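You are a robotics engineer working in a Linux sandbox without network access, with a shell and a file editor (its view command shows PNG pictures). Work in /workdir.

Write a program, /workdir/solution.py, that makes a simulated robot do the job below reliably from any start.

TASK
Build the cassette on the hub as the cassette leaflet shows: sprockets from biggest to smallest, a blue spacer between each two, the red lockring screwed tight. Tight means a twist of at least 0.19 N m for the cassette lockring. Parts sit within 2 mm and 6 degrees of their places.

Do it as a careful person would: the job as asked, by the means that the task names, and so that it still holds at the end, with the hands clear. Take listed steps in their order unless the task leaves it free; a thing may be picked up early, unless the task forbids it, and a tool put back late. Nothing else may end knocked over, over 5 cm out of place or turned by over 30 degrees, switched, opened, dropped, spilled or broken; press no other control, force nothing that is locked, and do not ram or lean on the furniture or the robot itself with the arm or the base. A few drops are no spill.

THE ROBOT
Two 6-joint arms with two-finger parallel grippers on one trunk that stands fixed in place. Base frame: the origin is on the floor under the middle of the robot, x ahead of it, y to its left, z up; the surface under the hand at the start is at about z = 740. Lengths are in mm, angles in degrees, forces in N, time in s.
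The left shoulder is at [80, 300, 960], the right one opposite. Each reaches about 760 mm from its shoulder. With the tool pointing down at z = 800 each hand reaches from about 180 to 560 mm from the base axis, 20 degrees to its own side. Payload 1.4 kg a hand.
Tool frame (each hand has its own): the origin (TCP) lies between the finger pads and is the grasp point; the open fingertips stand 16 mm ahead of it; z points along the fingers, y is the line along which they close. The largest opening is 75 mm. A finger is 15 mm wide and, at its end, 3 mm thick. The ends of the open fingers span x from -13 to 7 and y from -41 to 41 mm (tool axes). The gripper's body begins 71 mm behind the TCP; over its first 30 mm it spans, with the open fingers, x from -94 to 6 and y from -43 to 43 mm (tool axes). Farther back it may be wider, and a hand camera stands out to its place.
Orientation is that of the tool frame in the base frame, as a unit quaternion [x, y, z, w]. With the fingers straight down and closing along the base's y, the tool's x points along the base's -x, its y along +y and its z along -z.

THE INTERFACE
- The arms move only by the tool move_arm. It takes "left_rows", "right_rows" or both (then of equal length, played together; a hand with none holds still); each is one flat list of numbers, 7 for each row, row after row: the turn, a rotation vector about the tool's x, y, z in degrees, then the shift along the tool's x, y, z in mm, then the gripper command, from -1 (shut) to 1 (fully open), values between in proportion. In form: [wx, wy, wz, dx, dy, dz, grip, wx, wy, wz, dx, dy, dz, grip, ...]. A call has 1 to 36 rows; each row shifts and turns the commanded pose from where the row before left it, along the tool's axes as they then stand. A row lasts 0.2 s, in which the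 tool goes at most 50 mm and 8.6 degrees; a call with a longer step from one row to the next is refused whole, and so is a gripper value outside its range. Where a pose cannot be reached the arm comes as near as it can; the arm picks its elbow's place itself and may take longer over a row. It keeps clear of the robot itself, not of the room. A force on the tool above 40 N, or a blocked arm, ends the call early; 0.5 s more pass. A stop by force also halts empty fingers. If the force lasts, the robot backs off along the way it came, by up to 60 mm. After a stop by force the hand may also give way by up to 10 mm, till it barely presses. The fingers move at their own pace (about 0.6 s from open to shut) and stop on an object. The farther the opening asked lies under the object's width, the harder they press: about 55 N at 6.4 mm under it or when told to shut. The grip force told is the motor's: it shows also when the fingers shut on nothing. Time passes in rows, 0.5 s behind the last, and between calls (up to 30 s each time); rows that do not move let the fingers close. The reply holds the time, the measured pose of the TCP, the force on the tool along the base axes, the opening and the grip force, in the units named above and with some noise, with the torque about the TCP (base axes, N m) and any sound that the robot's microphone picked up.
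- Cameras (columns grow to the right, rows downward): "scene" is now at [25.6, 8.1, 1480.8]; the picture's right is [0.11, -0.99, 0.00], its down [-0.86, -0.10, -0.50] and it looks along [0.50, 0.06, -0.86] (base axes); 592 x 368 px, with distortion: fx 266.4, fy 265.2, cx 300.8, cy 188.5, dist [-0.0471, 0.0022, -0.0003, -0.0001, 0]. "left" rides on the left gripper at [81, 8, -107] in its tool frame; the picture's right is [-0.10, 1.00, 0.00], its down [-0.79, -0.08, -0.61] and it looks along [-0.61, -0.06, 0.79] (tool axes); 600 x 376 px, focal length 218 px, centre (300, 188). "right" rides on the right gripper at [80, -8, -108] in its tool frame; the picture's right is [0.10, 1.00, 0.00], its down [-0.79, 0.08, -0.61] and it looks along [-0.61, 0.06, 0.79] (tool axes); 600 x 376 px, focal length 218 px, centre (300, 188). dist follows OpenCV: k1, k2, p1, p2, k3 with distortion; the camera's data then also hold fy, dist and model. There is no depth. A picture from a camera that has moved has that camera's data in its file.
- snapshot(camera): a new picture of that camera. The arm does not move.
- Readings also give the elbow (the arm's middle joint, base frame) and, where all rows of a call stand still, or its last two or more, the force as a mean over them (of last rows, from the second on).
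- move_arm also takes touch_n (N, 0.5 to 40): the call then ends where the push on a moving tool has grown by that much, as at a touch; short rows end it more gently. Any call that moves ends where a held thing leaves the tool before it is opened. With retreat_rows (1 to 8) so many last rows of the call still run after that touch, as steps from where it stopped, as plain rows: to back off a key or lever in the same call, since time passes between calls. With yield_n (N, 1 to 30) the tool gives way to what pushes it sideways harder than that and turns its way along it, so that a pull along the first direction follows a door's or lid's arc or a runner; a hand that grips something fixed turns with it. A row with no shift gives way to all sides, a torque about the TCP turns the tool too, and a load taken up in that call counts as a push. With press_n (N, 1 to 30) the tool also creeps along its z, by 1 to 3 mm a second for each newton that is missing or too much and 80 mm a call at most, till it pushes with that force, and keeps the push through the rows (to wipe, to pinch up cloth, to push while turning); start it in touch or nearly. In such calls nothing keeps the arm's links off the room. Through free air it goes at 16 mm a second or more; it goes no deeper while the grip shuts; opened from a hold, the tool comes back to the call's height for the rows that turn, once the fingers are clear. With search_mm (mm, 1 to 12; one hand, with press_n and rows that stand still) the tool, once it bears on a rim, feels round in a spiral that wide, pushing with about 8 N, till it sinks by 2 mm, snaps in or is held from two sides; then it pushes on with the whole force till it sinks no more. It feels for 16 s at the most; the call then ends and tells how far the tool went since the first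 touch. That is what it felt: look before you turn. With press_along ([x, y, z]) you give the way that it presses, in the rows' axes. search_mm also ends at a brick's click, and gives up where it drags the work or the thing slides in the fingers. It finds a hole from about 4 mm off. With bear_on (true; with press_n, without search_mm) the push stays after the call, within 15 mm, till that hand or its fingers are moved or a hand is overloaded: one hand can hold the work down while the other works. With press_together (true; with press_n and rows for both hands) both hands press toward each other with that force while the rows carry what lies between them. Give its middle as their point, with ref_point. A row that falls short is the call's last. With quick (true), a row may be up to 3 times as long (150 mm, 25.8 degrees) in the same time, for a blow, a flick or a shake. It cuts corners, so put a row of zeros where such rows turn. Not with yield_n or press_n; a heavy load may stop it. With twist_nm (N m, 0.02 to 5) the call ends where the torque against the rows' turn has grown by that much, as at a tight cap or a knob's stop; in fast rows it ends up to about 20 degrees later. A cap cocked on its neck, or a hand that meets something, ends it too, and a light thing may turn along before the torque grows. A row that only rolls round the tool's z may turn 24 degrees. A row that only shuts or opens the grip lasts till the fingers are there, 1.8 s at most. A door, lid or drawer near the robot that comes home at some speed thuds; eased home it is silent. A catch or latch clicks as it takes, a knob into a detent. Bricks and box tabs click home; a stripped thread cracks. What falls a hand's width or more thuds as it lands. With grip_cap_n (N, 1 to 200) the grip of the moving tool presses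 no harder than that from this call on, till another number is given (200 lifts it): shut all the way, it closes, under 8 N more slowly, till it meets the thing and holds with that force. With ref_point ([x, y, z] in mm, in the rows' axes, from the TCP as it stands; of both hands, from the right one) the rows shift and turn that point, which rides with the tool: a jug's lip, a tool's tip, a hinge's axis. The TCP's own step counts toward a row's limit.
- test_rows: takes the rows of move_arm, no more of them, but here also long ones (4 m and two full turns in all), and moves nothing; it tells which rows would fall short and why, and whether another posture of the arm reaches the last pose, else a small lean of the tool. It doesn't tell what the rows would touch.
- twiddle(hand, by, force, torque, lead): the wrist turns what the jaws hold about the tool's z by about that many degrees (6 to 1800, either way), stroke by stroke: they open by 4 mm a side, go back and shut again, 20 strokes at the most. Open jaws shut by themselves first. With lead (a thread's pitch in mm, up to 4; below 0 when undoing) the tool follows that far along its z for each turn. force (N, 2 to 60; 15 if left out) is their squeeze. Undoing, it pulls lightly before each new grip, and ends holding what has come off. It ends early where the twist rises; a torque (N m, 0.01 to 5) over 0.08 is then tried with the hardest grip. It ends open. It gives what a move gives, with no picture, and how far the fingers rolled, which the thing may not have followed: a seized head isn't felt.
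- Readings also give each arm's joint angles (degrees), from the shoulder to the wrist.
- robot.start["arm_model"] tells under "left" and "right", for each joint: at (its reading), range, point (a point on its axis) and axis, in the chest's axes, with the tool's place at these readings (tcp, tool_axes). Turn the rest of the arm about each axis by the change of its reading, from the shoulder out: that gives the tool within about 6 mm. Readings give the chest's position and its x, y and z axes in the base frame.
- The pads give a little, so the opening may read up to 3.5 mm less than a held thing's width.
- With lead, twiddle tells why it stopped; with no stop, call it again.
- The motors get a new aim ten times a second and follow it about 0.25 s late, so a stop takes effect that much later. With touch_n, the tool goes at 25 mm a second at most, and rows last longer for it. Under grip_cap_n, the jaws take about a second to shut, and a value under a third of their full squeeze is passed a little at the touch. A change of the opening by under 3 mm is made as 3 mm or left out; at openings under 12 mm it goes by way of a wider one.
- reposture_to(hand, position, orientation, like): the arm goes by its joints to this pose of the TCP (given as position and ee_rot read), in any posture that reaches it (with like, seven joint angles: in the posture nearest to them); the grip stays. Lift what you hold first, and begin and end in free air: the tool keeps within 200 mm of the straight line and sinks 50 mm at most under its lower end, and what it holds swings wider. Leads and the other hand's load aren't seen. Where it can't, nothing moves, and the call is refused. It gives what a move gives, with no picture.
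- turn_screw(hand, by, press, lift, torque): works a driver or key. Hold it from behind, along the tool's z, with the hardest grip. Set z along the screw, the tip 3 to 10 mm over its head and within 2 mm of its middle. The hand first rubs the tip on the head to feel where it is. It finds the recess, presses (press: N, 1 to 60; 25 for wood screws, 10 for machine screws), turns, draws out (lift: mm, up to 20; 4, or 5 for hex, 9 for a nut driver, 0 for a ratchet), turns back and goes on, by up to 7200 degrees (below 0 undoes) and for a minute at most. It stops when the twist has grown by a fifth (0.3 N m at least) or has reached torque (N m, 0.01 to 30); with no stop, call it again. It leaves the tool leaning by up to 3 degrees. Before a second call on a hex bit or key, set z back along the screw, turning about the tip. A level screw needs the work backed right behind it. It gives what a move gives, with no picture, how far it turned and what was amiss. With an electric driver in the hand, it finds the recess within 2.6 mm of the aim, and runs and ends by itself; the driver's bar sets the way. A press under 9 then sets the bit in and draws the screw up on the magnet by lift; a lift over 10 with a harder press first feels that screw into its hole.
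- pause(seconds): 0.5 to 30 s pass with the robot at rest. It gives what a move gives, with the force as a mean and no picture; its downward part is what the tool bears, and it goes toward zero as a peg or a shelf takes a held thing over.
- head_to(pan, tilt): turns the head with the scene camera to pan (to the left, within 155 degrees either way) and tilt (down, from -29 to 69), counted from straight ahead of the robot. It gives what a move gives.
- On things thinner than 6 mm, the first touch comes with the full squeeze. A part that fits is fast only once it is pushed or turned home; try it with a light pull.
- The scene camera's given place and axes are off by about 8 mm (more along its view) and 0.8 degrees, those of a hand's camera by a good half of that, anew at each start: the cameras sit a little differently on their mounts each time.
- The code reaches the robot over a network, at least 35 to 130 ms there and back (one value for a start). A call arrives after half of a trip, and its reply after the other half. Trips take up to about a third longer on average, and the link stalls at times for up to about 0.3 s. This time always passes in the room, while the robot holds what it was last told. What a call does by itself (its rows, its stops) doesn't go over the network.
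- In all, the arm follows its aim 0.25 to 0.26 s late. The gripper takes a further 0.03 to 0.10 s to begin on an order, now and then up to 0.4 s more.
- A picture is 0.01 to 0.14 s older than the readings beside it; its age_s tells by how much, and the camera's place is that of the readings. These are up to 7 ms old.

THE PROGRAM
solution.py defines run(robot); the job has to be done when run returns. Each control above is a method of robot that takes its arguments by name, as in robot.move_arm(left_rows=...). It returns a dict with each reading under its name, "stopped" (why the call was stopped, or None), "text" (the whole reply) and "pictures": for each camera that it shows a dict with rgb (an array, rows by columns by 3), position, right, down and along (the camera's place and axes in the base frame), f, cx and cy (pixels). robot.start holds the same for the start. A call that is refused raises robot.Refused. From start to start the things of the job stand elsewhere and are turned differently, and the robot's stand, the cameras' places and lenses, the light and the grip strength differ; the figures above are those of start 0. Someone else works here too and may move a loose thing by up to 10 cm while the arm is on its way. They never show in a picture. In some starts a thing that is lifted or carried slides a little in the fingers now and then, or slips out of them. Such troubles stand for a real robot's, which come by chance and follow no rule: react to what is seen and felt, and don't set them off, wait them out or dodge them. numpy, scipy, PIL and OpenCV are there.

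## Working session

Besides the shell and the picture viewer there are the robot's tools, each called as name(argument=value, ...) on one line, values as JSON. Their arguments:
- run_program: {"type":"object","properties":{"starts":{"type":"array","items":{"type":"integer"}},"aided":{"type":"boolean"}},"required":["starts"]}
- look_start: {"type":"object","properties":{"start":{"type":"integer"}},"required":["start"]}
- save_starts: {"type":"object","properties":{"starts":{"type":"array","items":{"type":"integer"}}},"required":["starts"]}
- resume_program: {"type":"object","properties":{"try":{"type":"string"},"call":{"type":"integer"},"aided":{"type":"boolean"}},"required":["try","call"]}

Start 0 reads:
time: 0.0
left_position: [338.8, 296.4, 995.5]
left_ee_rot: [0.001, 1.0, 0.002, 0.008]
left_contact_force: [0.5, 0.5, 0.1]
left_ft_torque: [-0.02, 0.0, 0.01]
left_gripper_width: 75.1
left_gripper_force: 0.0
left_joint angles: [0.8, 10.3, 0.0, 89.6, 79.2, 90.2, 0.6]
left_elbow: [126.9, 299.0, 1220.0]
right_position: [295.2, -413.5, 992.7]
right_ee_rot: [0.003, 1.0, -0.008, -0.002]
right_contact_force: [1.3, -1.5, 0.7]
right_ft_torque: [-0.04, -0.01, 0.01]
right_gripper_width: 75.1
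right_gripper_force: 0.1
right_joint angles: [-21.7, 6.2, 0.0, 95.2, 78.4, 90.9, -21.4]
right_elbow: [105.0, -318.2, 1222.0]
chest position: [0.1, -0.0, 960.0]
chest axes: [[1.0, 0.0001, 0.0], [-0.0001, 1.0, 0.0], [0.0, 0.0, 1.0]]
head pan, tilt: [6.5, 59.8]
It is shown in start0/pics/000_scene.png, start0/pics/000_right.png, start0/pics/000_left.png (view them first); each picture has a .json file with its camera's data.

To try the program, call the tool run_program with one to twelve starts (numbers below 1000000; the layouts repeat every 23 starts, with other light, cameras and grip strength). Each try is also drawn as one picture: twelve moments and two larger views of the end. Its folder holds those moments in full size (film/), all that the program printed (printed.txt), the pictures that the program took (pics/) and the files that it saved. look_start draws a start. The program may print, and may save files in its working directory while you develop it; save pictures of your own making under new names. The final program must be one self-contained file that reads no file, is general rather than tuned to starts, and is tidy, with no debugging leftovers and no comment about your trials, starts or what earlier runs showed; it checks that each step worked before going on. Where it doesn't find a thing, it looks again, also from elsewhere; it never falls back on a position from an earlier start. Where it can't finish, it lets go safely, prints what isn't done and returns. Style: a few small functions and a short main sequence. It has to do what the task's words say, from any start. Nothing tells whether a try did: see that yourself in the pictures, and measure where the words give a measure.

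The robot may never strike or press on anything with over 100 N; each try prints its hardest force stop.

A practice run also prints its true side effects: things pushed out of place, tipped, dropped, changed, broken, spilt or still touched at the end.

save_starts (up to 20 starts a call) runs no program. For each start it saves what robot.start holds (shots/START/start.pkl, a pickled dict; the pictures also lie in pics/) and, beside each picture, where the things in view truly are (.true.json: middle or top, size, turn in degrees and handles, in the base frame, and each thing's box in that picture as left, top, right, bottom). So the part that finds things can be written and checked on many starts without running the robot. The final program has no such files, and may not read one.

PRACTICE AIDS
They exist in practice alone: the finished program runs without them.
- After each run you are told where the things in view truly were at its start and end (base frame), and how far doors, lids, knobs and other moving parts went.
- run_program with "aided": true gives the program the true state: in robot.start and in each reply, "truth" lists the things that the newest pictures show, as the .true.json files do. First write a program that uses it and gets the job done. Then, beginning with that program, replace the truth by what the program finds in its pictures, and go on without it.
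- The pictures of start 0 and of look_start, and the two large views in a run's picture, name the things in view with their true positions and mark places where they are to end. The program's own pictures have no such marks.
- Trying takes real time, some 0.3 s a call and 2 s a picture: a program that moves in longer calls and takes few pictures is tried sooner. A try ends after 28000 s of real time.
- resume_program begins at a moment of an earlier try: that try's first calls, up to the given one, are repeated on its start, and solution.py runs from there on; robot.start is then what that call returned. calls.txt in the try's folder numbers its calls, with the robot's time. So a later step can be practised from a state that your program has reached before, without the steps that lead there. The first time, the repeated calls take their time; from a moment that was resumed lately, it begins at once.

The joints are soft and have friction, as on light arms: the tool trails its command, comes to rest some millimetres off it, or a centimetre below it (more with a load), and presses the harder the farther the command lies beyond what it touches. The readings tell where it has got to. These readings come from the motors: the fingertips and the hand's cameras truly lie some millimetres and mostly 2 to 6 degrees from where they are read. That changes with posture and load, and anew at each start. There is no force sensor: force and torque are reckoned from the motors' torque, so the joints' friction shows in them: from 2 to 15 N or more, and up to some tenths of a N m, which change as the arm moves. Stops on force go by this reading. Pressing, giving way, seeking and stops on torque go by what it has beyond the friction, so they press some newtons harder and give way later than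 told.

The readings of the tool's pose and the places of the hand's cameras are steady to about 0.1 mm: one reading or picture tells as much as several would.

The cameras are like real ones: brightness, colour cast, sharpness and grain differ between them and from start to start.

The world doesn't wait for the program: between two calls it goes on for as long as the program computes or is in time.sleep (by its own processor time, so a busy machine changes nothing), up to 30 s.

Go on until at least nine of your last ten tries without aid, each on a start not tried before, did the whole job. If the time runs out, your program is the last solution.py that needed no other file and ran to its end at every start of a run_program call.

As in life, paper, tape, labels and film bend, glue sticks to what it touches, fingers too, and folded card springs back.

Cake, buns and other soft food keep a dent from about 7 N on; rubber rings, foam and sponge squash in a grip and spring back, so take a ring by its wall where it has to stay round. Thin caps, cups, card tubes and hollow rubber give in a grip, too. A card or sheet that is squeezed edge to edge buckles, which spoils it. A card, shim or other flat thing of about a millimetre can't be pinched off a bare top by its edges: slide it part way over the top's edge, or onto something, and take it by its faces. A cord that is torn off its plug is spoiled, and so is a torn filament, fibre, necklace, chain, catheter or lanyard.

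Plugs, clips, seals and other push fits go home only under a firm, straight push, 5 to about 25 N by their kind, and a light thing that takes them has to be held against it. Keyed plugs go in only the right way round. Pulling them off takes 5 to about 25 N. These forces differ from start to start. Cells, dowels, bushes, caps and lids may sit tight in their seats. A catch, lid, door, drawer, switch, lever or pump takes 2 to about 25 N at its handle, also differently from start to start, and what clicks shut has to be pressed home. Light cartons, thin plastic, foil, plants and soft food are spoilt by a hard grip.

```bash
cd /workdir; ls -laR . | head -50; cat start0/pics/*.json; nproc; python3 -V; pip list 2>/dev/null
```

```text
.:
total 16
drwxr-xr-x  4 agent agent 4096 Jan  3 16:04 .
drwxr-xr-x 22 root  root  4096 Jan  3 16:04 ..
drwxr-xr-x  2 agent agent 4096 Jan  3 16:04 pics
drwxr-xr-x  3 agent agent 4096 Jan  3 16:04 start0

./pics:
total 8
drwxr-xr-x 2 agent agent 4096 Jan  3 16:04 .
drwxr-xr-x 4 agent agent 4096 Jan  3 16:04 ..

./start0:
total 12
drwxr-xr-x 3 agent agent 4096 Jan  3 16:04 .
drwxr-xr-x 4 agent agent 4096 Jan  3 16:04 ..
drwxr-xr-x 2 agent agent 4096 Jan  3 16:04 pics

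./start0/pics:
total 1032
drwxr-xr-x 2 agent agent   4096 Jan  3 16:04 .
drwxr-xr-x 3 agent agent   4096 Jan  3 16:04 ..
-rw-r--r-- 1 agent agent    196 Jan  1  1970 000_left.json
-rw-r--r-- 1 agent agent 351367 Jan  1  1970 000_left.png
-rw-r--r-- 1 agent agent    198 Jan  1  1970 000_right.json
-rw-r--r-- 1 agent agent 328476 Jan  1  1970 000_right.png
-rw-r--r-- 1 agent agent    273 Jan  1  1970 000_scene.json
-rw-r--r-- 1 agent agent 348477 Jan  1  1970 000_scene.png
{"position": [254.9, 304.4, 1102.0], "right": [0.0997, 0.995, 0.0048], "down": [0.7777, -0.0809, 0.6234], "along": [0.6208, -0.0584, -0.7819], "f": 217.6, "cx": 300.0, "cy": 188.0, "age_s": 0.024}{"position": [215.6, -419.5, 1101.1], "right": [-0.0926, 0.9956, -0.0153], "down": [0.7897, 0.0828, 0.6079], "along": [0.6065, 0.0442, -0.7939], "f": 217.6, "cx": 300.0, "cy": 188.0, "age_s": 0.019}{"position": [25.6, 8.1, 1480.8], "right": [0.1132, -0.9936, 0.0], "down": [-0.8588, -0.0979, -0.5028], "along": [0.4996, 0.0569, -0.8644], "f": 266.4, "cx": 300.8, "cy": 188.5, "fy": 265.2, "dist": [-0.0471, 0.0022, -0.0003, -0.0001, 0], "model": "radial", "age_s": 0.027}2
Python 3.13.15
```

View /workdir/start0/pics/000_scene.png

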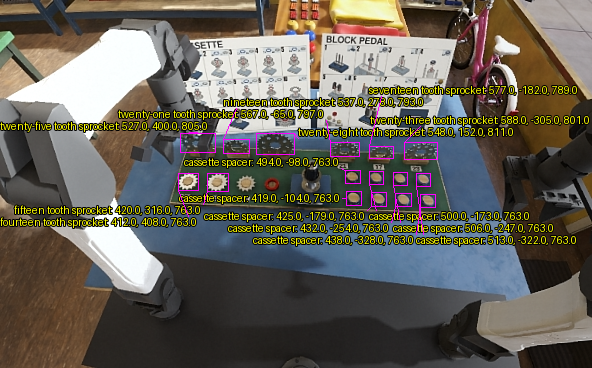

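View /workdir/start0/pics/000_right.png

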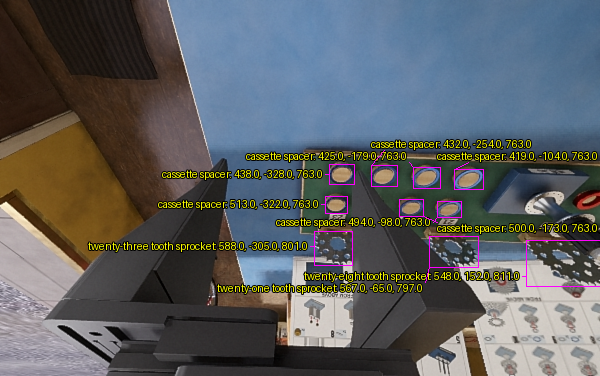

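View /workdir/start0/pics/000_left.png

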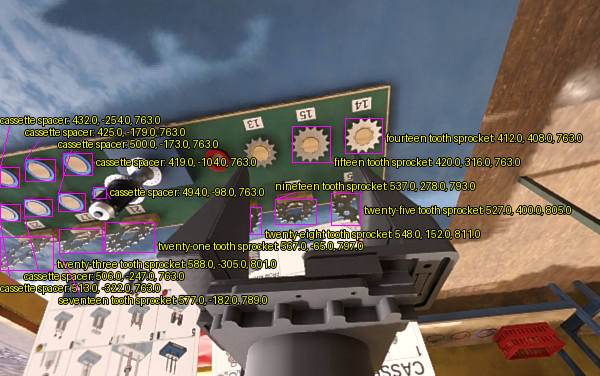

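save_starts(starts=[0,1,2,3,4,5,6,7,8,9,10,11])

```text
shots/0: start.pkl, pics/000_scene.true.json, pics/000_right.true.json, pics/000_left.true.json
shots/1: start.pkl, pics/000_scene.true.json, pics/000_right.true.json, pics/000_left.true.json
shots/2: start.pkl, pics/000_scene.true.json, pics/000_right.true.json, pics/000_left.true.json
shots/3: start.pkl, pics/000_scene.true.json, pics/000_right.true.json, pics/000_left.true.json
shots/4: start.pkl, pics/000_scene.true.json, pics/000_right.true.json, pics/000_left.true.json
shots/5: start.pkl, pics/000_scene.true.json, pics/000_right.true.json, pics/000_left.true.json
shots/6: start.pkl, pics/000_scene.true.json, pics/000_right.true.json, pics/000_left.true.json
shots/7: start.pkl, pics/000_scene.true.json, pics/000_right.true.json, pics/000_left.true.json
shots/8: start.pkl, pics/000_scene.true.json, pics/000_right.true.json, pics/000_left.true.json
shots/9: start.pkl, pics/000_scene.true.json, pics/000_right.true.json, pics/000_left.true.json
shots/10: start.pkl, pics/000_scene.true.json, pics/000_right.true.json, pics/000_left.true.json
shots/11: start.pkl, pics/000_scene.true.json, pics/000_right.true.json, pics/000_left.true.json
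```

look_start(start=1)

```text
time: 0.0
left_position: [272.9, 191.8, 1027.7]
left_ee_rot: [0.002, 1.0, -0.003, 0.001]
left_contact_force: [-0.5, 0.6, -0.9]
left_ft_torque: [-0.04, -0.01, -0.02]
left_gripper_width: 75.0
left_gripper_force: 0.2
left_joint angles: [22.7, 2.1, 0.0, 91.6, 86.1, 89.6, 22.5]
left_elbow: [87.0, 289.2, 1224.0]
right_position: [289.6, -422.0, 991.5]
right_ee_rot: [0.001, 1.0, -0.007, -0.003]
right_contact_force: [0.3, 0.3, -0.1]
right_ft_torque: [-0.01, 0.01, -0.01]
right_gripper_width: 75.0
right_gripper_force: 0.1
right_joint angles: [-23.6, 6.0, 0.0, 95.7, 78.3, 90.8, -23.5]
right_elbow: [103.9, -319.0, 1223.0]
chest position: [-0.1, 0.1, 960.1]
chest axes: [[1.0, 0.0003, 0.0], [-0.0003, 1.0, 0.0], [0.0, 0.0, 1.0]]
head pan, tilt: [0.3, 52.2]
pictures: runs/002_start1/pics/000_scene.png, runs/002_start1/pics/000_right.png, runs/002_start1/pics/000_left.png
```

```bash
cd /workdir; cat shots/0/pics/000_scene.true.json; echo; python3 -c "
import pickle
d=pickle.load(open('shots/0/start.pkl','rb'))
for k,v in d.items():
    if k=='pictures':
        for c,p in v.items(): print(c,{a:(b if a!='rgb' else b.shape) for a,b in p.items()})
    else: print(k,repr(v))
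"; python3 -c "import numpy,scipy,cv2,PIL;print(numpy.__version__,scipy.__version__,cv2.__version__,PIL.__version__)"; python3 -c "import matplotlib"
```

```text
{"time_s": 0.0, "things": [{"name": "twenty-eight tooth sprocket", "centre": [548.0, 152.0, 811.0], "size": [119.0, 119.0, 2.0], "yaw": -85.0, "tilt": 90, "foot_top_z": [745.0, 877.0], "box": [256, 133, 294, 154]}, {"name": "cassette spacer", "centre": [494.0, -98.0, 763.0], "size": [43.0, 43.0, 3.0], "yaw": -85.0, "tilt": 0, "foot_top_z": [762.0, 765.0], "box": [345, 170, 360, 183]}, {"name": "twenty-five tooth sprocket", "centre": [527.0, 400.0, 805.0], "size": [107.0, 107.0, 2.0], "yaw": -85.0, "tilt": 90, "foot_top_z": [746.0, 864.0], "box": [180, 133, 215, 152]}, {"name": "cassette spacer", "centre": [500.0, -173.0, 763.0], "size": [43.0, 43.0, 3.0], "yaw": -85.0, "tilt": 0, "foot_top_z": [762.0, 765.0], "box": [369, 171, 383, 184]}, {"name": "twenty-three tooth sprocket", "centre": [588.0, -305.0, 801.0], "size": [99.0, 99.0, 2.0], "yaw": -85.0, "tilt": 90, "foot_top_z": [746.0, 856.0], "box": [404, 142, 437, 159]}, {"name": "cassette spacer", "centre": [506.0, -247.0, 763.0], "size": [43.0, 43.0, 3.0], "yaw": -85.0, "tilt": 0, "foot_top_z": [762.0, 765.0], "box": [393, 172, 407, 185]}, {"name": "twenty-one tooth sprocket", "centre": [567.0, -65.0, 797.0], "size": [91.0, 91.0, 2.0], "yaw": -85.0, "tilt": 90, "foot_top_z": [747.0, 847.0], "box": [330, 142, 359, 156]}, {"name": "cassette spacer", "centre": [513.0, -322.0, 763.0], "size": [43.0, 43.0, 3.0], "yaw": -85.0, "tilt": 0, "foot_top_z": [762.0, 765.0], "box": [416, 173, 430, 186]}, {"name": "nineteen tooth sprocket", "centre": [537.0, 278.0, 793.0], "size": [82.0, 83.0, 2.0], "yaw": -85.0, "tilt": 90, "foot_top_z": [747.0, 839.0], "box": [223, 139,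 249, 153]}, {"name": "cassette spacer", "centre": [419.0, -104.0, 763.0], "size": [43.0, 43.0, 3.0], "yaw": -85.0, "tilt": 0, "foot_top_z": [762.0, 765.0], "box": [346, 191, 361, 205]}, {"name": "seventeen tooth sprocket", "centre": [577.0, -182.0, 789.0], "size": [74.0, 75.0, 2.0], "yaw": -85.0, "tilt": 90, "foot_top_z": [748.0, 830.0], "box": [369, 146, 393, 158]}, {"name": "cassette spacer", "centre": [425.0, -179.0, 763.0], "size": [43.0, 43.0, 3.0], "yaw": -85.0, "tilt": 0, "foot_top_z": [762.0, 765.0], "box": [371, 192, 386, 206]}, {"name": "fifteen tooth sprocket", "centre": [420.0, 316.0, 763.0], "size": [66.0, 67.0, 2.0], "yaw": 20.0, "tilt": 0, "foot_top_z": [762.0, 764.0], "box": [207, 173, 228, 191]}, {"name": "cassette spacer", "centre": [432.0, -254.0, 763.0], "size": [43.0, 43.0, 3.0], "yaw": -85.0, "tilt": 0, "foot_top_z": [762.0, 765.0], "box": [395, 193, 411, 206]}, {"name": "fourteen tooth sprocket", "centre": [412.0, 408.0, 763.0], "size": [62.0, 63.0, 2.0], "yaw": 13.0, "tilt": 0, "foot_top_z": [762.0, 764.0], "box": [178, 173, 198, 190]}, {"name": "cassette spacer", "centre": [438.0, -328.0, 763.0], "size": [43.0, 43.0, 3.0], "yaw": -85.0, "tilt": 0, "foot_top_z": [762.0, 765.0], "box": [420, 194, 435, 207]}]}
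stopped None
text 'time: 0.0\nleft_position: [338.8, 296.4, 995.5]\nleft_ee_rot: [0.001, 1.0, 0.002, 0.008]\nleft_contact_force: [0.5, 0.5, 0.1]\nleft_ft_torque: [-0.02, 0.0, 0.01]\nleft_gripper_width: 75.1\nleft_gripper_force: 0.0\nleft_joint angles: [0.8, 10.3, 0.0, 89.6, 79.2, 90.2, 0.6]\nleft_elbow: [126.9, 299.0, 1220.0]\nright_position: [295.2, -413.5, 992.7]\nright_ee_rot: [0.003, 1.0, -0.008, -0.002]\nright_contact_force: [1.3, -1.5, 0.7]\nright_ft_torque: [-0.04, -0.01, 0.01]\nright_gripper_width: 75.1\nright_gripper_force: 0.1\nright_joint angles: [-21.7, 6.2, 0.0, 95.2, 78.4, 90.9, -21.4]\nright_elbow: [105.0, -318.2, 1222.0]\nchest position: [0.1, -0.0, 960.0]\nchest axes: [[1.0, 0.0001, 0.0], [-0.0001, 1.0, 0.0], [0.0, 0.0, 1.0]]\nhead pan, tilt: [6.5, 59.8]'
time 0.0
left_position [338.8, 296.4, 995.5]
left_ee_rot [0.001, 1.0, 0.002, 0.008]
left_contact_force [0.5, 0.5, 0.1]
left_ft_torque [-0.02, 0.0, 0.01]
left_gripper_width 75.1
left_gripper_force 0.0
left_joint angles [0.8, 10.3, 0.0, 89.6, 79.2, 90.2, 0.6]
left_elbow [126.9, 299.0, 1220.0]
right_position [295.2, -413.5, 992.7]
right_ee_rot [0.003, 1.0, -0.008, -0.002]
right_contact_force [1.3, -1.5, 0.7]
right_ft_torque [-0.04, -0.01, 0.01]
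right_gripper_width 75.1
right_gripper_force 0.1
right_joint angles [-21.7, 6.2, 0.0, 95.2, 78.4, 90.9, -21.4]
right_elbow [105.0, -318.2, 1222.0]
chest position [0.1, -0.0, 960.0]
chest axes [[1.0, 0.0001, 0.0], [-0.0001, 1.0, 0.0], [0.0, 0.0, 1.0]]
head pan, tilt [6.5, 59.8]
scene {'position': array([  25.6,    8.1, 1480.8]), 'right': array([ 0.1132, -0.9936,  0.    ]), 'down': array([-0.8588, -0.0979, -0.5028]), 'along': array([ 0.4996,  0.0569, -0.8644]), 'f': 266.4, 'cx': 300.8, 'cy': 188.5, 'fy': 265.2, 'dist': array([-0.0471,  0.0022, -0.0003, -0.0001,  0.    ]), 'model': 'radial', 'age_s': 0.027, 'rgb': (368, 592, 3)}
right {'position': array([ 215.6, -419.5, 1101.1]), 'right': array([-0.0926,  0.9956, -0.0153]), 'down': array([0.7897, 0.0828, 0.6079]), 'along': array([ 0.6065,  0.0442, -0.7939]), 'f': 217.6, 'cx': 300.0, 'cy': 188.0, 'age_s': 0.019, 'rgb': (376, 600, 3)}
left {'position': array([ 254.9,  304.4, 1102. ]), 'right': array([0.0997, 0.995 , 0.0048]), 'down': array([ 0.7777, -0.0809,  0.6234]), 'along': array([ 0.6208, -0.0584, -0.7819]), 'f': 217.6, 'cx': 300.0, 'cy': 188.0, 'age_s': 0.024, 'rgb': (376, 600, 3)}
arm_model {'left': {'at': [0.76, 10.34, 0.0, 89.59, 79.19, 90.17, 0.62], 'range': [[-148.0, 173.0], [-88.0, 118.0], [0.0, 0.0], [2.0, 175.0], [-88.0, 88.0], [2.0, 178.0], [-118.0, 118.0]], 'point': [[60.0, 300.0, -40.9], [80.0, 299.7, 0.0], [80.0, 299.7, 0.0], [127.4, 299.1, 259.7], [379.1, 295.7, 276.5], [419.7, 295.2, 203.1], [380.7, 295.8, 167.2]], 'axis': [[0.0, 0.0, -1.0], [0.0133, 0.9999, 0.0], [0.0, 0.0, 0.0], [0.0133, 0.9999, 0.0], [0.0133, 0.9999, 0.0], [0.9998, -0.0133, 0.0152], [-0.0153, -0.0028, 0.9999]], 'slides': [False, False, False, False, False, False, False], 'tcp': [338.7, 296.3, 35.6], 'tool_axes': [[-0.9999, 0.0024, -0.0153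], [0.0024, 1.0, 0.0028], [0.0153, 0.0028, -0.9999]]}, 'right': {'at': [-21.69, 6.18, 0.0, 95.21, 78.42, 90.94, -21.38], 'range': [[-148.0, 173.0], [-88.0, 118.0], [0.0, 0.0], [2.0, 175.0], [-88.0, 88.0], [2.0, 178.0], [-118.0, 118.0]], 'point': [[60.0, -300.0, -40.9], [78.6, -307.4, 0.0], [78.6, -307.4, 0.0], [105.0, -317.9, 262.5], [339.2, -411.0, 272.9], [376.1, -425.7, 199.0], [339.3, -411.7, 163.6]], 'axis': [[0.0, 0.0, 1.0], [0.3695, 0.9292, 0.0], [0.0, 0.0, 0.0], [0.3695, 0.9292, 0.0], [0.3695, 0.9292, 0.0], [-0.9292, 0.3695, -0.0032], [-0.0031, -0.0165, -0.9999]], 'slides': [False, False, False, False, False, False, False], 'tcp': [294.9, -413.6, 32.7], 'tool_axes': [[-1.0, 0.0053, 0.003], [0.0053, 0.9999, -0.0165], [-0.0031, -0.0165, -0.9999]]}}
2.3.5 1.16.1 4.12.0 12.3.0Traceback (most recent call last):
  File "<string>", line 1, in <module>
    import matplotlib
ModuleNotFoundError: No module named 'matplotlib'
```

View /workdir/runs/002_start1/pics/000_scene.png

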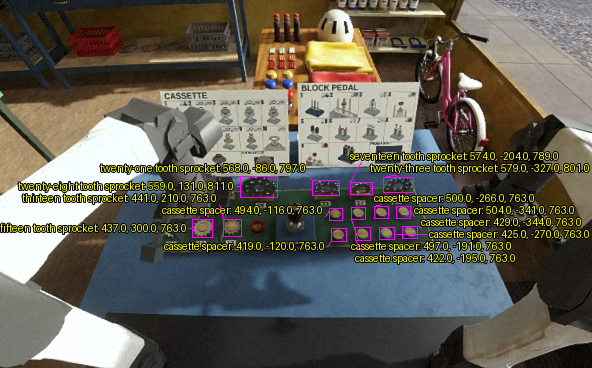

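```bash
cd /workdir; mkdir -p v; cat > zoom.py <<'E'
import sys,cv2
a=sys.argv
im=cv2.imread(a[1]); 
if len(a)>3:
    x0,y0,x1,y1=map(int,a[3:7]); im=im[y0:y1,x0:x1]
s=1400/max(im.shape[1],im.shape[0]*1.3)
cv2.imwrite(a[2],cv2.resize(im,None,fx=s,fy=s,interpolation=cv2.INTER_CUBIC))
E
python3 zoom.py shots/0/pics/000_scene.png v/a.png 150 20 480 240
python3 zoom.py shots/0/pics/000_left.png v/b.png
python3 -c "
import json
for s in range(12):
    T={}
    for c in ['scene','left','right']:
        for t in json.load(open(f'shots/{s}/pics/000_{c}.true.json'))['things']:
            T[(t['name'],tuple(t['centre']))]=t
    print(s,[(k[0].split()[0] if 'sprocket' in k[0] else k[0],k[1],t['yaw']) for k,t in T.items() if 'spacer' not in k[0]])
"
```

```text
0 [('twenty-eight', (548.0, 152.0, 811.0), -85.0), ('twenty-five', (527.0, 400.0, 805.0), -85.0), ('twenty-three', (588.0, -305.0, 801.0), -85.0), ('twenty-one', (567.0, -65.0, 797.0), -85.0), ('nineteen', (537.0, 278.0, 793.0), -85.0), ('seventeen', (577.0, -182.0, 789.0), -85.0), ('fifteen', (420.0, 316.0, 763.0), 20.0), ('fourteen', (412.0, 408.0, 763.0), 13.0)]
1 [('twenty-eight', (559.0, 131.0, 811.0), -87.0), ('twenty-three', (579.0, -327.0, 801.0), -87.0), ('twenty-one', (568.0, -86.0, 797.0), -87.0), ('nineteen', (553.0, 257.0, 793.0), -87.0), ('seventeen', (574.0, -204.0, 789.0), -87.0), ('fifteen', (437.0, 300.0, 763.0), 18.0), ('fourteen', (433.0, 392.0, 763.0), 11.0), ('thirteen', (441.0, 210.0, 763.0), 4.0)]
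2 [('twenty-eight', (588.0, 33.0, 811.0), -97.0), ('twenty-five', (618.0, 280.0, 805.0), -97.0), ('twenty-three', (533.0, -422.0, 801.0), -97.0), ('twenty-one', (562.0, -183.0, 797.0), -97.0), ('nineteen', (604.0, 159.0, 793.0), -97.0), ('seventeen', (548.0, -300.0, 789.0), -97.0), ('fifteen', (496.0, 220.0, 763.0), 8.0), ('thirteen', (486.0, 131.0, 763.0), -6.0)]
3 [('twenty-eight', (593.0, 160.0, 811.0), -93.0), ('twenty-five', (607.0, 407.0, 805.0), -93.0), ('twenty-three', (568.0, -299.0, 801.0), -93.0), ('twenty-one', (581.0, -58.0, 797.0), -93.0), ('nineteen', (600.0, 286.0, 793.0), -93.0), ('seventeen', (575.0, -176.0, 789.0), -93.0), ('fifteen', (489.0, 340.0, 763.0), 12.0), ('fourteen', (494.0, 432.0, 763.0), 5.0)]
4 [('twenty-eight', (558.0, 98.0, 811.0), -92.0), ('twenty-five', (566.0, 346.0, 805.0), -92.0), ('twenty-three', (542.0, -361.0, 801.0), -92.0), ('twenty-one', (550.0, -120.0, 797.0), -92.0), ('nineteen', (562.0, 224.0, 793.0), -92.0), ('seventeen', (546.0, -238.0, 789.0), -92.0), ('fifteen', (450.0, 276.0, 763.0), 13.0), ('fourteen', (453.0, 368.0, 763.0), 6.0)]
5 [('twenty-eight', (585.0, 125.0, 811.0), -94.0), ('twenty-five', (601.0, 372.0, 805.0), -94.0), ('twenty-three', (556.0, -333.0, 801.0), -94.0), ('twenty-one', (571.0, -93.0, 797.0), -94.0), ('nineteen', (593.0, 250.0, 793.0), -94.0), ('seventeen', (564.0, -211.0, 789.0), -94.0), ('fifteen', (482.0, 305.0, 763.0), 11.0), ('fourteen', (488.0, 397.0, 763.0), 4.0)]
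6 [('twenty-eight', (554.0, 53.0, 811.0), -96.0), ('twenty-five', (582.0, 299.0, 805.0), -96.0), ('twenty-three', (503.0, -403.0, 801.0), -96.0), ('twenty-one', (530.0, -164.0, 797.0), -96.0), ('nineteen', (568.0, 178.0, 793.0), -96.0), ('seventeen', (517.0, -281.0, 789.0), -96.0), ('fifteen', (460.0, 238.0, 763.0), 9.0), ('fourteen', (471.0, 330.0, 763.0), 2.0)]
7 [('twenty-eight', (603.0, 51.0, 811.0), -85.0), ('twenty-five', (580.0, 298.0, 805.0), -85.0), ('twenty-three', (646.0, -406.0, 801.0), -85.0), ('twenty-one', (623.0, -166.0, 797.0), -85.0), ('nineteen', (591.0, 177.0, 793.0), -85.0), ('seventeen', (634.0, -283.0, 789.0), -85.0), ('fifteen', (474.0, 214.0, 763.0), 20.0), ('fourteen', (465.0, 305.0, 763.0), 13.0)]
8 [('twenty-eight', (551.0, 152.0, 811.0), -85.0), ('twenty-five', (529.0, 399.0, 805.0), -85.0), ('twenty-three', (592.0, -305.0, 801.0), -85.0), ('twenty-one', (571.0, -65.0, 797.0), -85.0), ('nineteen', (540.0, 277.0, 793.0), -85.0), ('seventeen', (581.0, -183.0, 789.0), -85.0), ('fifteen', (423.0, 315.0, 763.0), 20.0), ('fourteen', (414.0, 407.0, 763.0), 13.0)]
9 [('twenty-eight', (585.0, 165.0, 811.0), -87.0), ('twenty-five', (571.0, 413.0, 805.0), -87.0), ('twenty-three', (611.0, -293.0, 801.0), -87.0), ('twenty-one', (597.0, -52.0, 797.0), -87.0), ('nineteen', (578.0, 291.0, 793.0), -87.0), ('seventeen', (604.0, -170.0, 789.0), -87.0), ('fifteen', (462.0, 333.0, 763.0), 18.0), ('fourteen', (457.0, 424.0, 763.0), 11.0)]
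10 [('twenty-eight', (565.0, 98.0, 811.0), -92.0), ('twenty-five', (572.0, 346.0, 805.0), -92.0), ('twenty-three', (553.0, -361.0, 801.0), -92.0), ('twenty-one', (559.0, -120.0, 797.0), -92.0), ('nineteen', (569.0, 224.0, 793.0), -92.0), ('seventeen', (556.0, -238.0, 789.0), -92.0), ('fifteen', (456.0, 275.0, 763.0), 13.0), ('fourteen', (458.0, 367.0, 763.0), 6.0)]
11 [('twenty-eight', (592.0, 181.0, 811.0), -90.0), ('twenty-five', (590.0, 429.0, 805.0), -90.0), ('twenty-three', (595.0, -278.0, 801.0), -90.0), ('twenty-one', (593.0, -37.0, 797.0), -90.0), ('nineteen', (591.0, 307.0, 793.0), -90.0), ('seventeen', (594.0, -155.0, 789.0), -90.0), ('fifteen', (477.0, 355.0, 763.0), 15.0), ('fourteen', (476.0, 447.0, 763.0), 8.0)]
```

View /workdir/v/a.png

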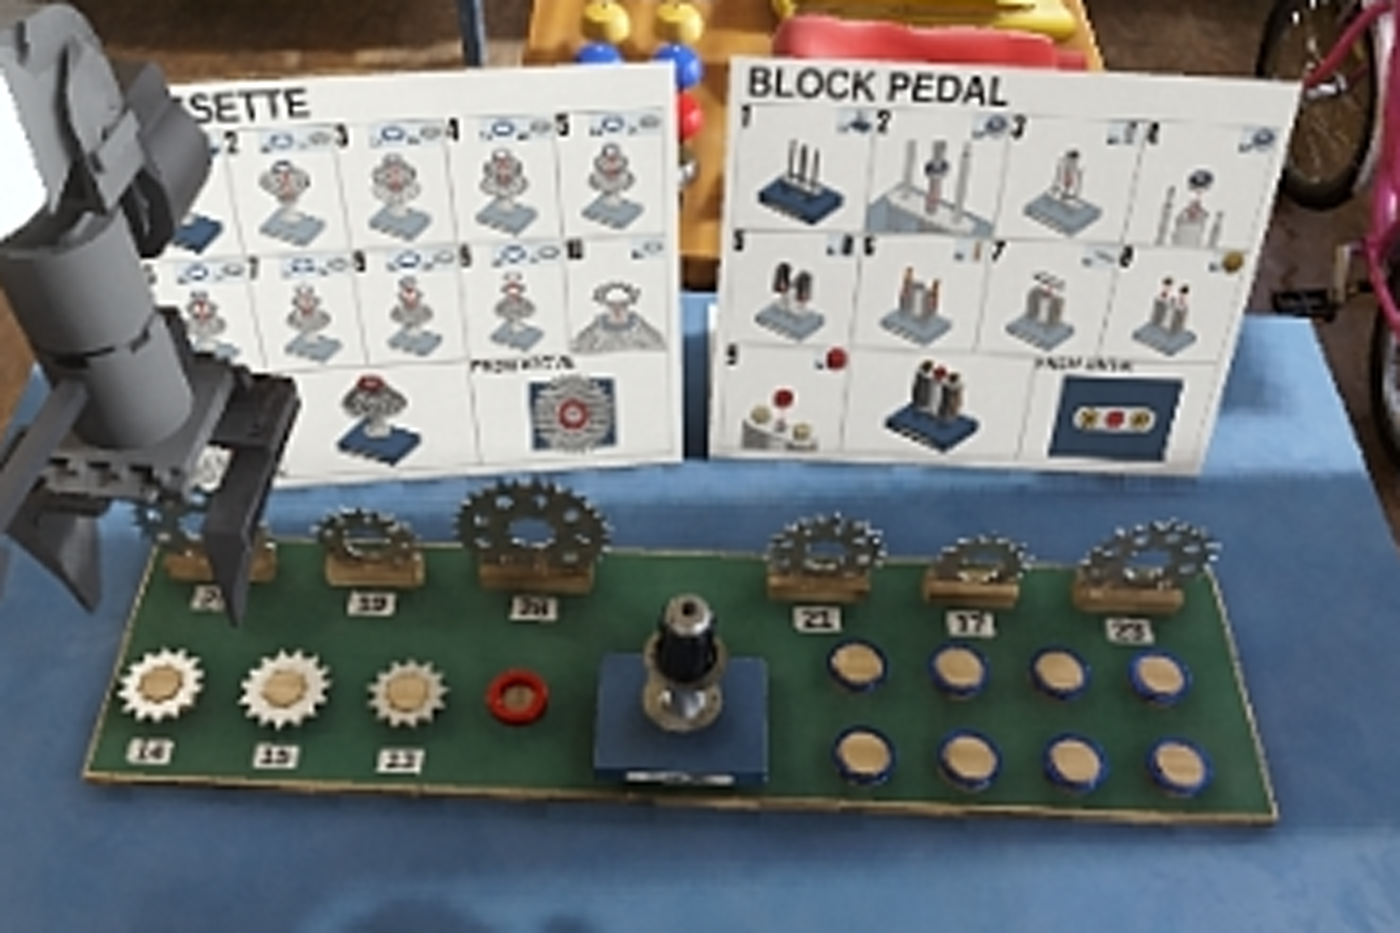

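View /workdir/v/b.png

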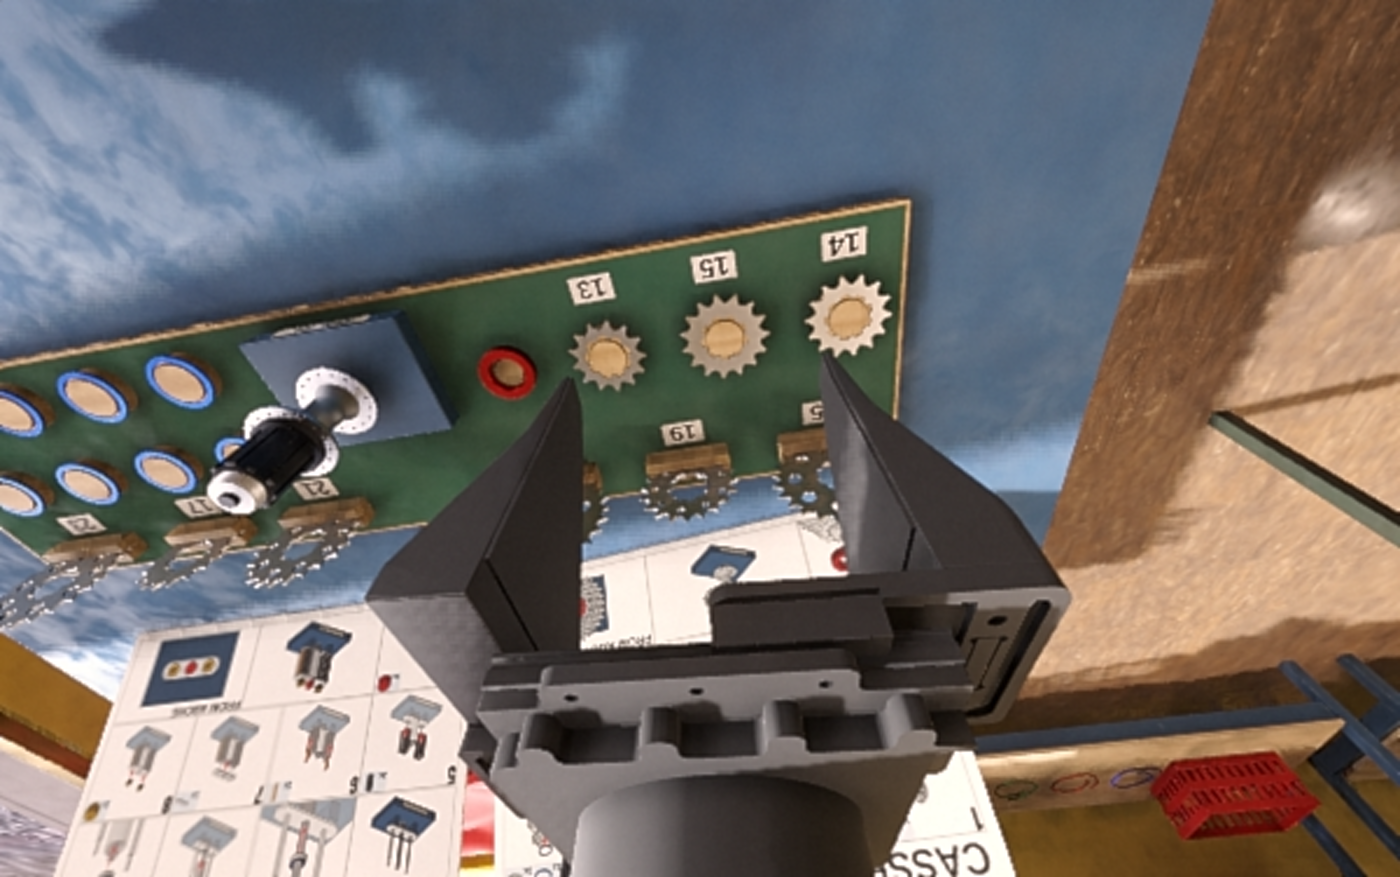

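```bash
cd /workdir; cat > base.py <<'E'
import numpy as np, cv2, pickle
from scipy.spatial.transform import Rotation as Rot
np.set_printoptions(precision=2,suppress=True,linewidth=200)
def pose(r,h): return np.array(r[h+'_position']),Rot.from_quat(r[h+'_ee_rot']).as_matrix()
def frame(z,y):
    z=np.array(z,float);z/=np.linalg.norm(z);y=np.array(y,float);y-=z*(y@z);y/=np.linalg.norm(y)
    return np.stack([np.cross(y,z),y,z],1)
def rz(a): return Rot.from_euler('z',a,degrees=True).as_matrix()
def ry(a): return Rot.from_euler('y',a,degrees=True).as_matrix()
def rx(a): return Rot.from_euler('x',a,degrees=True).as_matrix()
DOWN=frame([0,0,-1],[0,1,0])
class Arm:
    def __init__(s,robot,h):
        s.robot,s.h=robot,h; s.r=robot.start; s.p,s.R=pose(s.r,h); s.g=1.
    def rows(s,p,R,step=40,ang=8,g=None):
        g=s.g if g is None else g
        rv=Rot.from_matrix(s.R.T@R).as_rotvec(degrees=True)
        n=int(max(1,np.ceil(np.linalg.norm(p-s.p)/step),np.ceil(np.linalg.norm(rv)/ang)))
        out=[];Rc=s.R
        for i in range(n):
            out.append(list(rv/n)+list(Rc.T@(p-s.p)/n)+[g]); Rc=Rc@Rot.from_rotvec(rv/n,degrees=True).as_matrix()
        return out
    def go(s,p,R=None,step=40,g=None,still=0,**kw):
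        p=np.array(p,float);R=s.R if R is None else R
        if g is not None: s.g=g
        rows=s.rows(p,R,step)+[[0]*6+[s.g]]*still
        for i in range(0,len(rows),36):
            s.r=s.robot.move_arm(**{s.h+'_rows':[float(v) for r in rows[i:i+36] for v in r]},**kw)
        s.p,s.R=p,R
        q,Q=pose(s.r,s.h)
        print(s.h,'cmd',p,'err',q-p,'rot',Rot.from_matrix(Q@R.T).as_rotvec(degrees=True),'F',s.r[s.h+'_contact_force'],s.r['stopped'],s.r[s.h+'_joint angles'],list(s.r.get('pictures',{})))
        return s.r
E
cat > e1.py <<'E'
def run(robot):
    L=Arm(robot,'left');R=Arm(robot,'right')
    print(robot.start['truth'])
    r=L.go([480,250,1000],DOWN@ry(25)); print(r['text']); print(r.keys())
    robot.snapshot(camera='left')
    r=L.go([560,200,960],DOWN@ry(-20)); robot.snapshot(camera='left')
    r=L.go([600,200,940],DOWN@ry(-40)); robot.snapshot(camera='left')
    L.go([450,100,980],DOWN); robot.snapshot(camera='left')
    L.go([450,10,940],DOWN); r=robot.snapshot(camera='left'); print(r['text']); print(r['truth'])
    L.go([450,10,940],DOWN@ry(30)); robot.snapshot(camera='left')
    L.go([400,10,900],DOWN@ry(-30)); robot.snapshot(camera='left')
    L.go([400,10,960],DOWN); 
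    L.go([480,160,900],DOWN); robot.snapshot(camera='left')
    L.go([420,220,860],DOWN); robot.snapshot(camera='left')
    L.go([420,120,820],DOWN); robot.snapshot(camera='left')
    L.go([420,220,1000],DOWN)
    R.go([430,-180,820],DOWN); robot.snapshot(camera='right')
    robot.snapshot(camera='scene')
E
cat base.py e1.py > solution.py; python3 -c "
from base import *
print(DOWN@ry(25))"
```

```text
[[-0.91  0.   -0.42]
 [ 0.    1.    0.  ]
 [ 0.42  0.   -0.91]]
```

run_program(starts=[0], aided=true)

```text
start 0: the program ran to its end; ended at 21 s after 25 calls; force stops 0; side effects: none; picture: runs/003_start0/film.png
truly, at the start (base frame, mm): twenty-eight tooth sprocket middle [548.0, 152.0, 811.0], turned -85.0 degrees; cassette spacer middle [494.0, -98.0, 763.0], turned -85.0 degrees; twenty-five tooth sprocket middle [527.0, 400.0, 805.0], turned -85.0 degrees; cassette spacer middle [500.0, -173.0, 763.0], turned -85.0 degrees; twenty-three tooth sprocket middle [588.0, -305.0, 801.0], turned -85.0 degrees; cassette spacer middle [506.0, -247.0, 763.0], turned -85.0 degrees; twenty-one tooth sprocket middle [567.0, -65.0, 797.0], turned -85.0 degrees; cassette spacer middle [513.0, -322.0, 763.0], turned -85.0 degrees; nineteen tooth sprocket middle [537.0, 278.0, 793.0], turned -85.0 degrees; cassette spacer middle [419.0, -104.0, 763.0], turned -85.0 degrees; seventeen tooth sprocket middle [577.0, -182.0, 789.0], turned -85.0 degrees; cassette spacer middle [425.0, -179.0, 763.0], turned -85.0 degrees; fifteen tooth sprocket middle [420.0, 316.0, 763.0], turned 20.0 degrees; cassette spacer middle [432.0, -254.0, 763.0], turned -85.0 degrees; fourteen tooth sprocket middle [412.0, 408.0, 763.0], turned 13.0 degrees; cassette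 spacer middle [438.0, -328.0, 763.0], turned -85.0 degrees
truly, at the end (base frame, mm): twenty-eight tooth sprocket middle [548.0, 152.0, 811.0], turned -85.0 degrees; cassette spacer middle [494.0, -98.0, 763.0], turned -85.0 degrees; twenty-five tooth sprocket middle [527.0, 400.0, 805.0], turned -85.0 degrees; cassette spacer middle [500.0, -173.0, 763.0], turned -85.0 degrees; twenty-three tooth sprocket middle [588.0, -305.0, 801.0], turned -85.0 degrees; cassette spacer middle [506.0, -247.0, 763.0], turned -85.0 degrees; twenty-one tooth sprocket middle [567.0, -65.0, 797.0], turned -85.0 degrees; cassette spacer middle [513.0, -322.0, 763.0], turned -85.0 degrees; nineteen tooth sprocket middle [537.0, 278.0, 793.0], turned -85.0 degrees; cassette spacer middle [419.0, -104.0, 763.0], turned -85.0 degrees; seventeen tooth sprocket middle [577.0, -182.0, 789.0], turned -85.0 degrees; cassette spacer middle [425.0, -179.0, 763.0], turned -85.0 degrees; fifteen tooth sprocket middle [420.0, 316.0, 763.0], turned 20.0 degrees; cassette spacer middle [432.0, -254.0, 763.0], turned -85.0 degrees; fourteen tooth sprocket middle [412.0, 408.0, 763.0], turned 13.0 degrees; cassette spacer middle [438.0, -328.0, 763.0], turned -85.0 degrees
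tte spacer', 'centre': [513.0, -322.0, 763.0], 'size': [43.0, 43.0, 3.0], 'yaw': -85.0, 'tilt': 0, 'foot_top_z': [762.0, 765.0]}, {'name': 'nineteen tooth sprocket', 'centre': [537.0, 278.0, 793.0], 'size': [82.0, 83.0, 2.0], 'yaw': -85.0, 'tilt': 90, 'foot_top_z': [747.0, 839.0]}, {'name': 'cassette spacer', 'centre': [419.0, -104.0, 763.0], 'size': [43.0, 43.0, 3.0], 'yaw': -85.0, 'tilt': 0, 'foot_top_z': [762.0, 765.0]}, {'name': 'seventeen tooth sprocket', 'centre': [577.0, -182.0, 789.0], 'size': [74.0, 75.0, 2.0], 'yaw': -85.0, 'tilt': 90, 'foot_top_z': [748.0, 830.0]}, {'name': 'cassette spacer', 'centre': [425.0, -179.0, 763.0], 'size': [43.0, 43.0, 3.0], 'yaw': -85.0, 'tilt': 0, 'foot_top_z': [762.0, 765.0]}, {'name': 'fifteen tooth sprocket', 'centre': [420.0, 316.0, 763.0], 'size': [66.0, 67.0, 2.0], 'yaw': 20.0, 'tilt': 0, 'foot_top_z': [762.0, 764.0]}, {'name': 'cassette spacer', 'centre': [432.0, -254.0, 763.0], 'size': [43.0, 43.0, 3.0], 'yaw': -85.0, 'tilt': 0, 'foot_top_z': [762.0, 765.0]}, {'name': 'fourteen tooth sprocket', 'centre': [412.0, 408.0, 763.0], 'size': [62.0, 63.0, 2.0], 'yaw': 13.0, 'tilt': 0, 'foot_top_z': [762.0, 764.0]}, {'name': 'cassette spacer', 'centre': [438.0, -328.0, 763.0], 'size': [43.0, 43.0, 3.0], 'yaw': -85.0, 'tilt': 0, 'foot_top_z': [762.0, 765.0]}]
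left cmd [450.  10. 940.] err [-79.3  28.3 -15.2] rot [ -1.67 -23.57   0.45] F [-6.2, 3.7, -3.2] None [34.6, 45.1, 0.0, 55.9, 83.4, 85.0, 34.4] []
left cmd [400.  10. 900.] err [-70.8  34.8 -29.2] rot [  0.42 -19.18   0.23] F [2.5, -5.2, -0.8] None [56.1, 9.3, 0.0, 129.6, 8.5, 129.2, 44.4] []
left cmd [400.  10. 960.] err [-93.7  35.4 -29.2] rot [ -0.12 -20.51  -0.46] F [-4.8, 6.1, -2.7] None [48.0, 12.2, 0.0, 101.6, 51.9, 105.0, 45.6] []
left cmd [480. 160. 900.] err [-78.   36.6   2.3] rot [  0.23 -20.28   0.  ] F [-4.7, 0.8, 0.0] None [17.7, 12.4, 0.0, 108.5, 39.9, 96.3, 16.7] []
left cmd [420. 220. 860.] err [-58.6  35.  -17.7] rot [  0.35 -19.58   0.  ] F [2.6, -2.0, 0.6] None [9.1, 7.7, 0.0, 129.3, 23.8, 93.4, 8.6] []
left cmd [420. 120. 820.] err [-47.7  38.2 -11.2] rot [ -0.23 -19.92  -0.58] F [-4.9, 3.6, 1.4] None [25.4, 19.8, 0.0, 122.7, 19.3, 98.1, 23.6] []
left cmd [ 420.  220. 1000.] err [-107.4   36.   -30. ] rot [  0.23 -19.34   0.  ] F [-0.1, -2.5, -4.7] None [10.6, -11.6, 0.0, 117.0, 55.6, 93.8, 9.9] []
right cmd [ 430. -180.  820.] err [-3.8 -4.7  3.9] rot [-0.23  0.11  0.23] F [-8.4, -2.9, 0.0] None [15.8, 40.9, 0.0, 85.0, 54.2, 90.2, 15.6] []
```

```bash
cd /workdir; ls runs/003_start0 runs/003_start0/*/; cut -c1-400 runs/003_start0/printed.txt | head -60; cat runs/003_start0/calls.txt | cut -c1-200
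```

```text
runs/003_start0:
calls.txt
film
film.png
pics
printed.txt
solution.py

runs/003_start0/film/:
00_0s.png
01_0s.png
02_6s.png
03_6s.png
04_11s.png
05_11s.png
06_16s.png
07_16s.png
08_21s.png
09_21s.png
10_21s.png
11_21s.png

runs/003_start0/pics/:
000_left.json
000_left.png
000_right.json
000_right.png
000_scene.json
000_scene.png
002_left.json
002_left.png
004_left.json
004_left.png
006_left.json
006_left.png
009_left.json
009_left.png
011_left.json
011_left.png
013_left.json
013_left.png
016_left.json
016_left.png
019_left.json
019_left.png
021_left.json
021_left.png
024_left.json
024_left.png
027_right.json
027_right.png
028_scene.json
028_scene.png
[{'name': 'twenty-eight tooth sprocket', 'centre': [548.0, 152.0, 811.0], 'size': [119.0, 119.0, 2.0], 'yaw': -85.0, 'tilt': 90, 'foot_top_z': [745.0, 877.0]}, {'name': 'cassette spacer', 'centre': [494.0, -98.0, 763.0], 'size': [43.0, 43.0, 3.0], 'yaw': -85.0, 'tilt': 0, 'foot_top_z': [762.0, 765.0]}, {'name': 'twenty-five tooth sprocket', 'centre': [527.0, 400.0, 805.0], 'size': [107.0, 107.0, 2
left cmd [ 480.  250. 1000.] err [-102.8   39.1   -6.8] rot [  0.15 -22.14  -0.39] F [-8.0, 0.9, -5.7] None [1.8, 22.9, 0.0, 74.6, 85.4, 90.1, 1.5] []
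time: 0.8
left_position: [377.2, 289.1, 993.2]
left_ee_rot: [0.003, 1.0, 0.002, -0.025]
left_contact_force: [-8.0, 0.9, -5.7]
left_ft_torque: [-0.01, -0.35, -0.09]
left_gripper_width: 75.1
left_gripper_force: 0.0
left_joint angles: [1.8, 22.9, 0.0, 74.6, 85.4, 90.1, 1.5]
left_elbow: [183.0, 296.0, 1203.1]
left hand out of reach, approached as far as the arm can: row 1 (row 1: joint 4 at its end (1 is at the shoulder); short by 4.0 mm and 1.0 degrees)
right_position: [295.1, -413.4, 992.7]
right_ee_rot: [0.003, 1.0, -0.009, -0.002]
right_contact_force: [0.4, 0.1, 0.1]
right_ft_torque: [0.02, 0.0, 0.04]
right_gripper_width: 75.1
right_gripper_force: 0.1
right_joint angles: [-21.7, 6.2, 0.0, 95.2, 78.4, 91.0, -21.4]
right_elbow: [105.0, -318.2, 1222.0]
left joints allow a turn about the tool's z of: [120.0, -120.0]
chest position: [0.0, -0.0, 960.0]
chest axes: [[1.0, 0.0, 0.0001], [0.0, 1.0, 0.0], [-0.0001, 0.0, 1.0]]
head pan, tilt: [6.5, 59.8]
dict_keys(['stopped', 'text', 'time', 'left_position', 'left_ee_rot', 'left_contact_force', 'left_ft_torque', 'left_gripper_width', 'left_gripper_force', 'left_joint angles', 'left_elbow', 'left hand out of reach, approached as far as the arm can', 'right_position', 'right_ee_rot', 'right_contact_force', 'right_ft_torque', 'right_gripper_width', 'right_gripper_force', 'right_joint angles', 'right_
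left cmd [560. 200. 960.] err [-100.2   36.6   22.5] rot [  0.17 -19.15  -0.32] F [4.4, 0.2, 1.9] None [10.9, 3.9, 0.0, 105.9, 31.5, 96.8, 8.1] []
left cmd [600. 200. 940.] err [-96.   35.2  37.5] rot [ -0.47 -19.59  -0.05] F [3.9, -0.9, 3.1] None [11.2, 1.9, 0.0, 121.9, -2.9, 99.3, 6.1] []
left cmd [450. 100. 980.] err [-101.8   39.5  -14.4] rot [  0.23 -20.51  -0.23] F [-5.5, 5.2, -3.7] None [30.7, 4.6, 0.0, 102.7, 54.9, 100.5, 28.8] []
left cmd [450.  10. 940.] err [-91.   40.5 -12.6] rot [ -0.12 -19.81  -0.35] F [-5.2, 5.8, -1.4] None [41.3, 19.8, 0.0, 92.7, 52.3, 102.7, 39.1] []
taken
[{'name': 'twenty-eight tooth sprocket', 'centre': [548.0, 152.0, 811.0], 'size': [119.0, 119.0, 2.0], 'yaw': -85.0, 'tilt': 90, 'foot_top_z': [745.0, 877.0]}, {'name': 'cassette spacer', 'centre': [494.0, -98.0, 763.0], 'size': [43.0, 43.0, 3.0], 'yaw': -85.0, 'tilt': 0, 'foot_top_z': [762.0, 765.0]}, {'name': 'twenty-five tooth sprocket', 'centre': [527.0, 400.0, 805.0], 'size': [107.0, 107.0, 2
left cmd [450.  10. 940.] err [-79.3  28.3 -15.2] rot [ -1.67 -23.57   0.45] F [-6.2, 3.7, -3.2] None [34.6, 45.1, 0.0, 55.9, 83.4, 85.0, 34.4] []
left cmd [400.  10. 900.] err [-70.8  34.8 -29.2] rot [  0.42 -19.18   0.23] F [2.5, -5.2, -0.8] None [56.1, 9.3, 0.0, 129.6, 8.5, 129.2, 44.4] []
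left cmd [400.  10. 960.] err [-93.7  35.4 -29.2] rot [ -0.12 -20.51  -0.46] F [-4.8, 6.1, -2.7] None [48.0, 12.2, 0.0, 101.6, 51.9, 105.0, 45.6] []
left cmd [480. 160. 900.] err [-78.   36.6   2.3] rot [  0.23 -20.28   0.  ] F [-4.7, 0.8, 0.0] None [17.7, 12.4, 0.0, 108.5, 39.9, 96.3, 16.7] []
left cmd [420. 220. 860.] err [-58.6  35.  -17.7] rot [  0.35 -19.58   0.  ] F [2.6, -2.0, 0.6] None [9.1, 7.7, 0.0, 129.3, 23.8, 93.4, 8.6] []
left cmd [420. 120. 820.] err [-47.7  38.2 -11.2] rot [ -0.23 -19.92  -0.58] F [-4.9, 3.6, 1.4] None [25.4, 19.8, 0.0, 122.7, 19.3, 98.1, 23.6] []
left cmd [ 420.  220. 1000.] err [-107.4   36.   -30. ] rot [  0.23 -19.34   0.  ] F [-0.1, -2.5, -4.7] None [10.6, -11.6, 0.0, 117.0, 55.6, 93.8, 9.9] []
right cmd [ 430. -180.  820.] err [-3.8 -4.7  3.9] rot [-0.23  0.11  0.23] F [-8.4, -2.9, 0.0] None [15.8, 40.9, 0.0, 85.0, 54.2, 90.2, 15.6] []
1 0.8 s move_arm
2 0.9 s snapshot
3 2.7 s move_arm
4 2.8 s snapshot
5 4.0 s move_arm
6 4.0 s snapshot
7 5.7 s move_arm
8 5.7 s snapshot
9 7.0 s move_arm
10 7.0 s snapshot
11 8.4 s move_arm
12 8.5 s snapshot
13 10.7 s move_arm
14 10.8 s snapshot
15 12.2 s move_arm
16 13.8 s move_arm
17 13.9 s snapshot
18 15.1 s move_arm
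19 15.2 s snapshot
20 16.4 s move_arm
21 16.5 s snapshot
22 18.3 s move_arm
23 20.7 s move_arm
24 20.8 s snapshot
25 20.9 s snapshot
```

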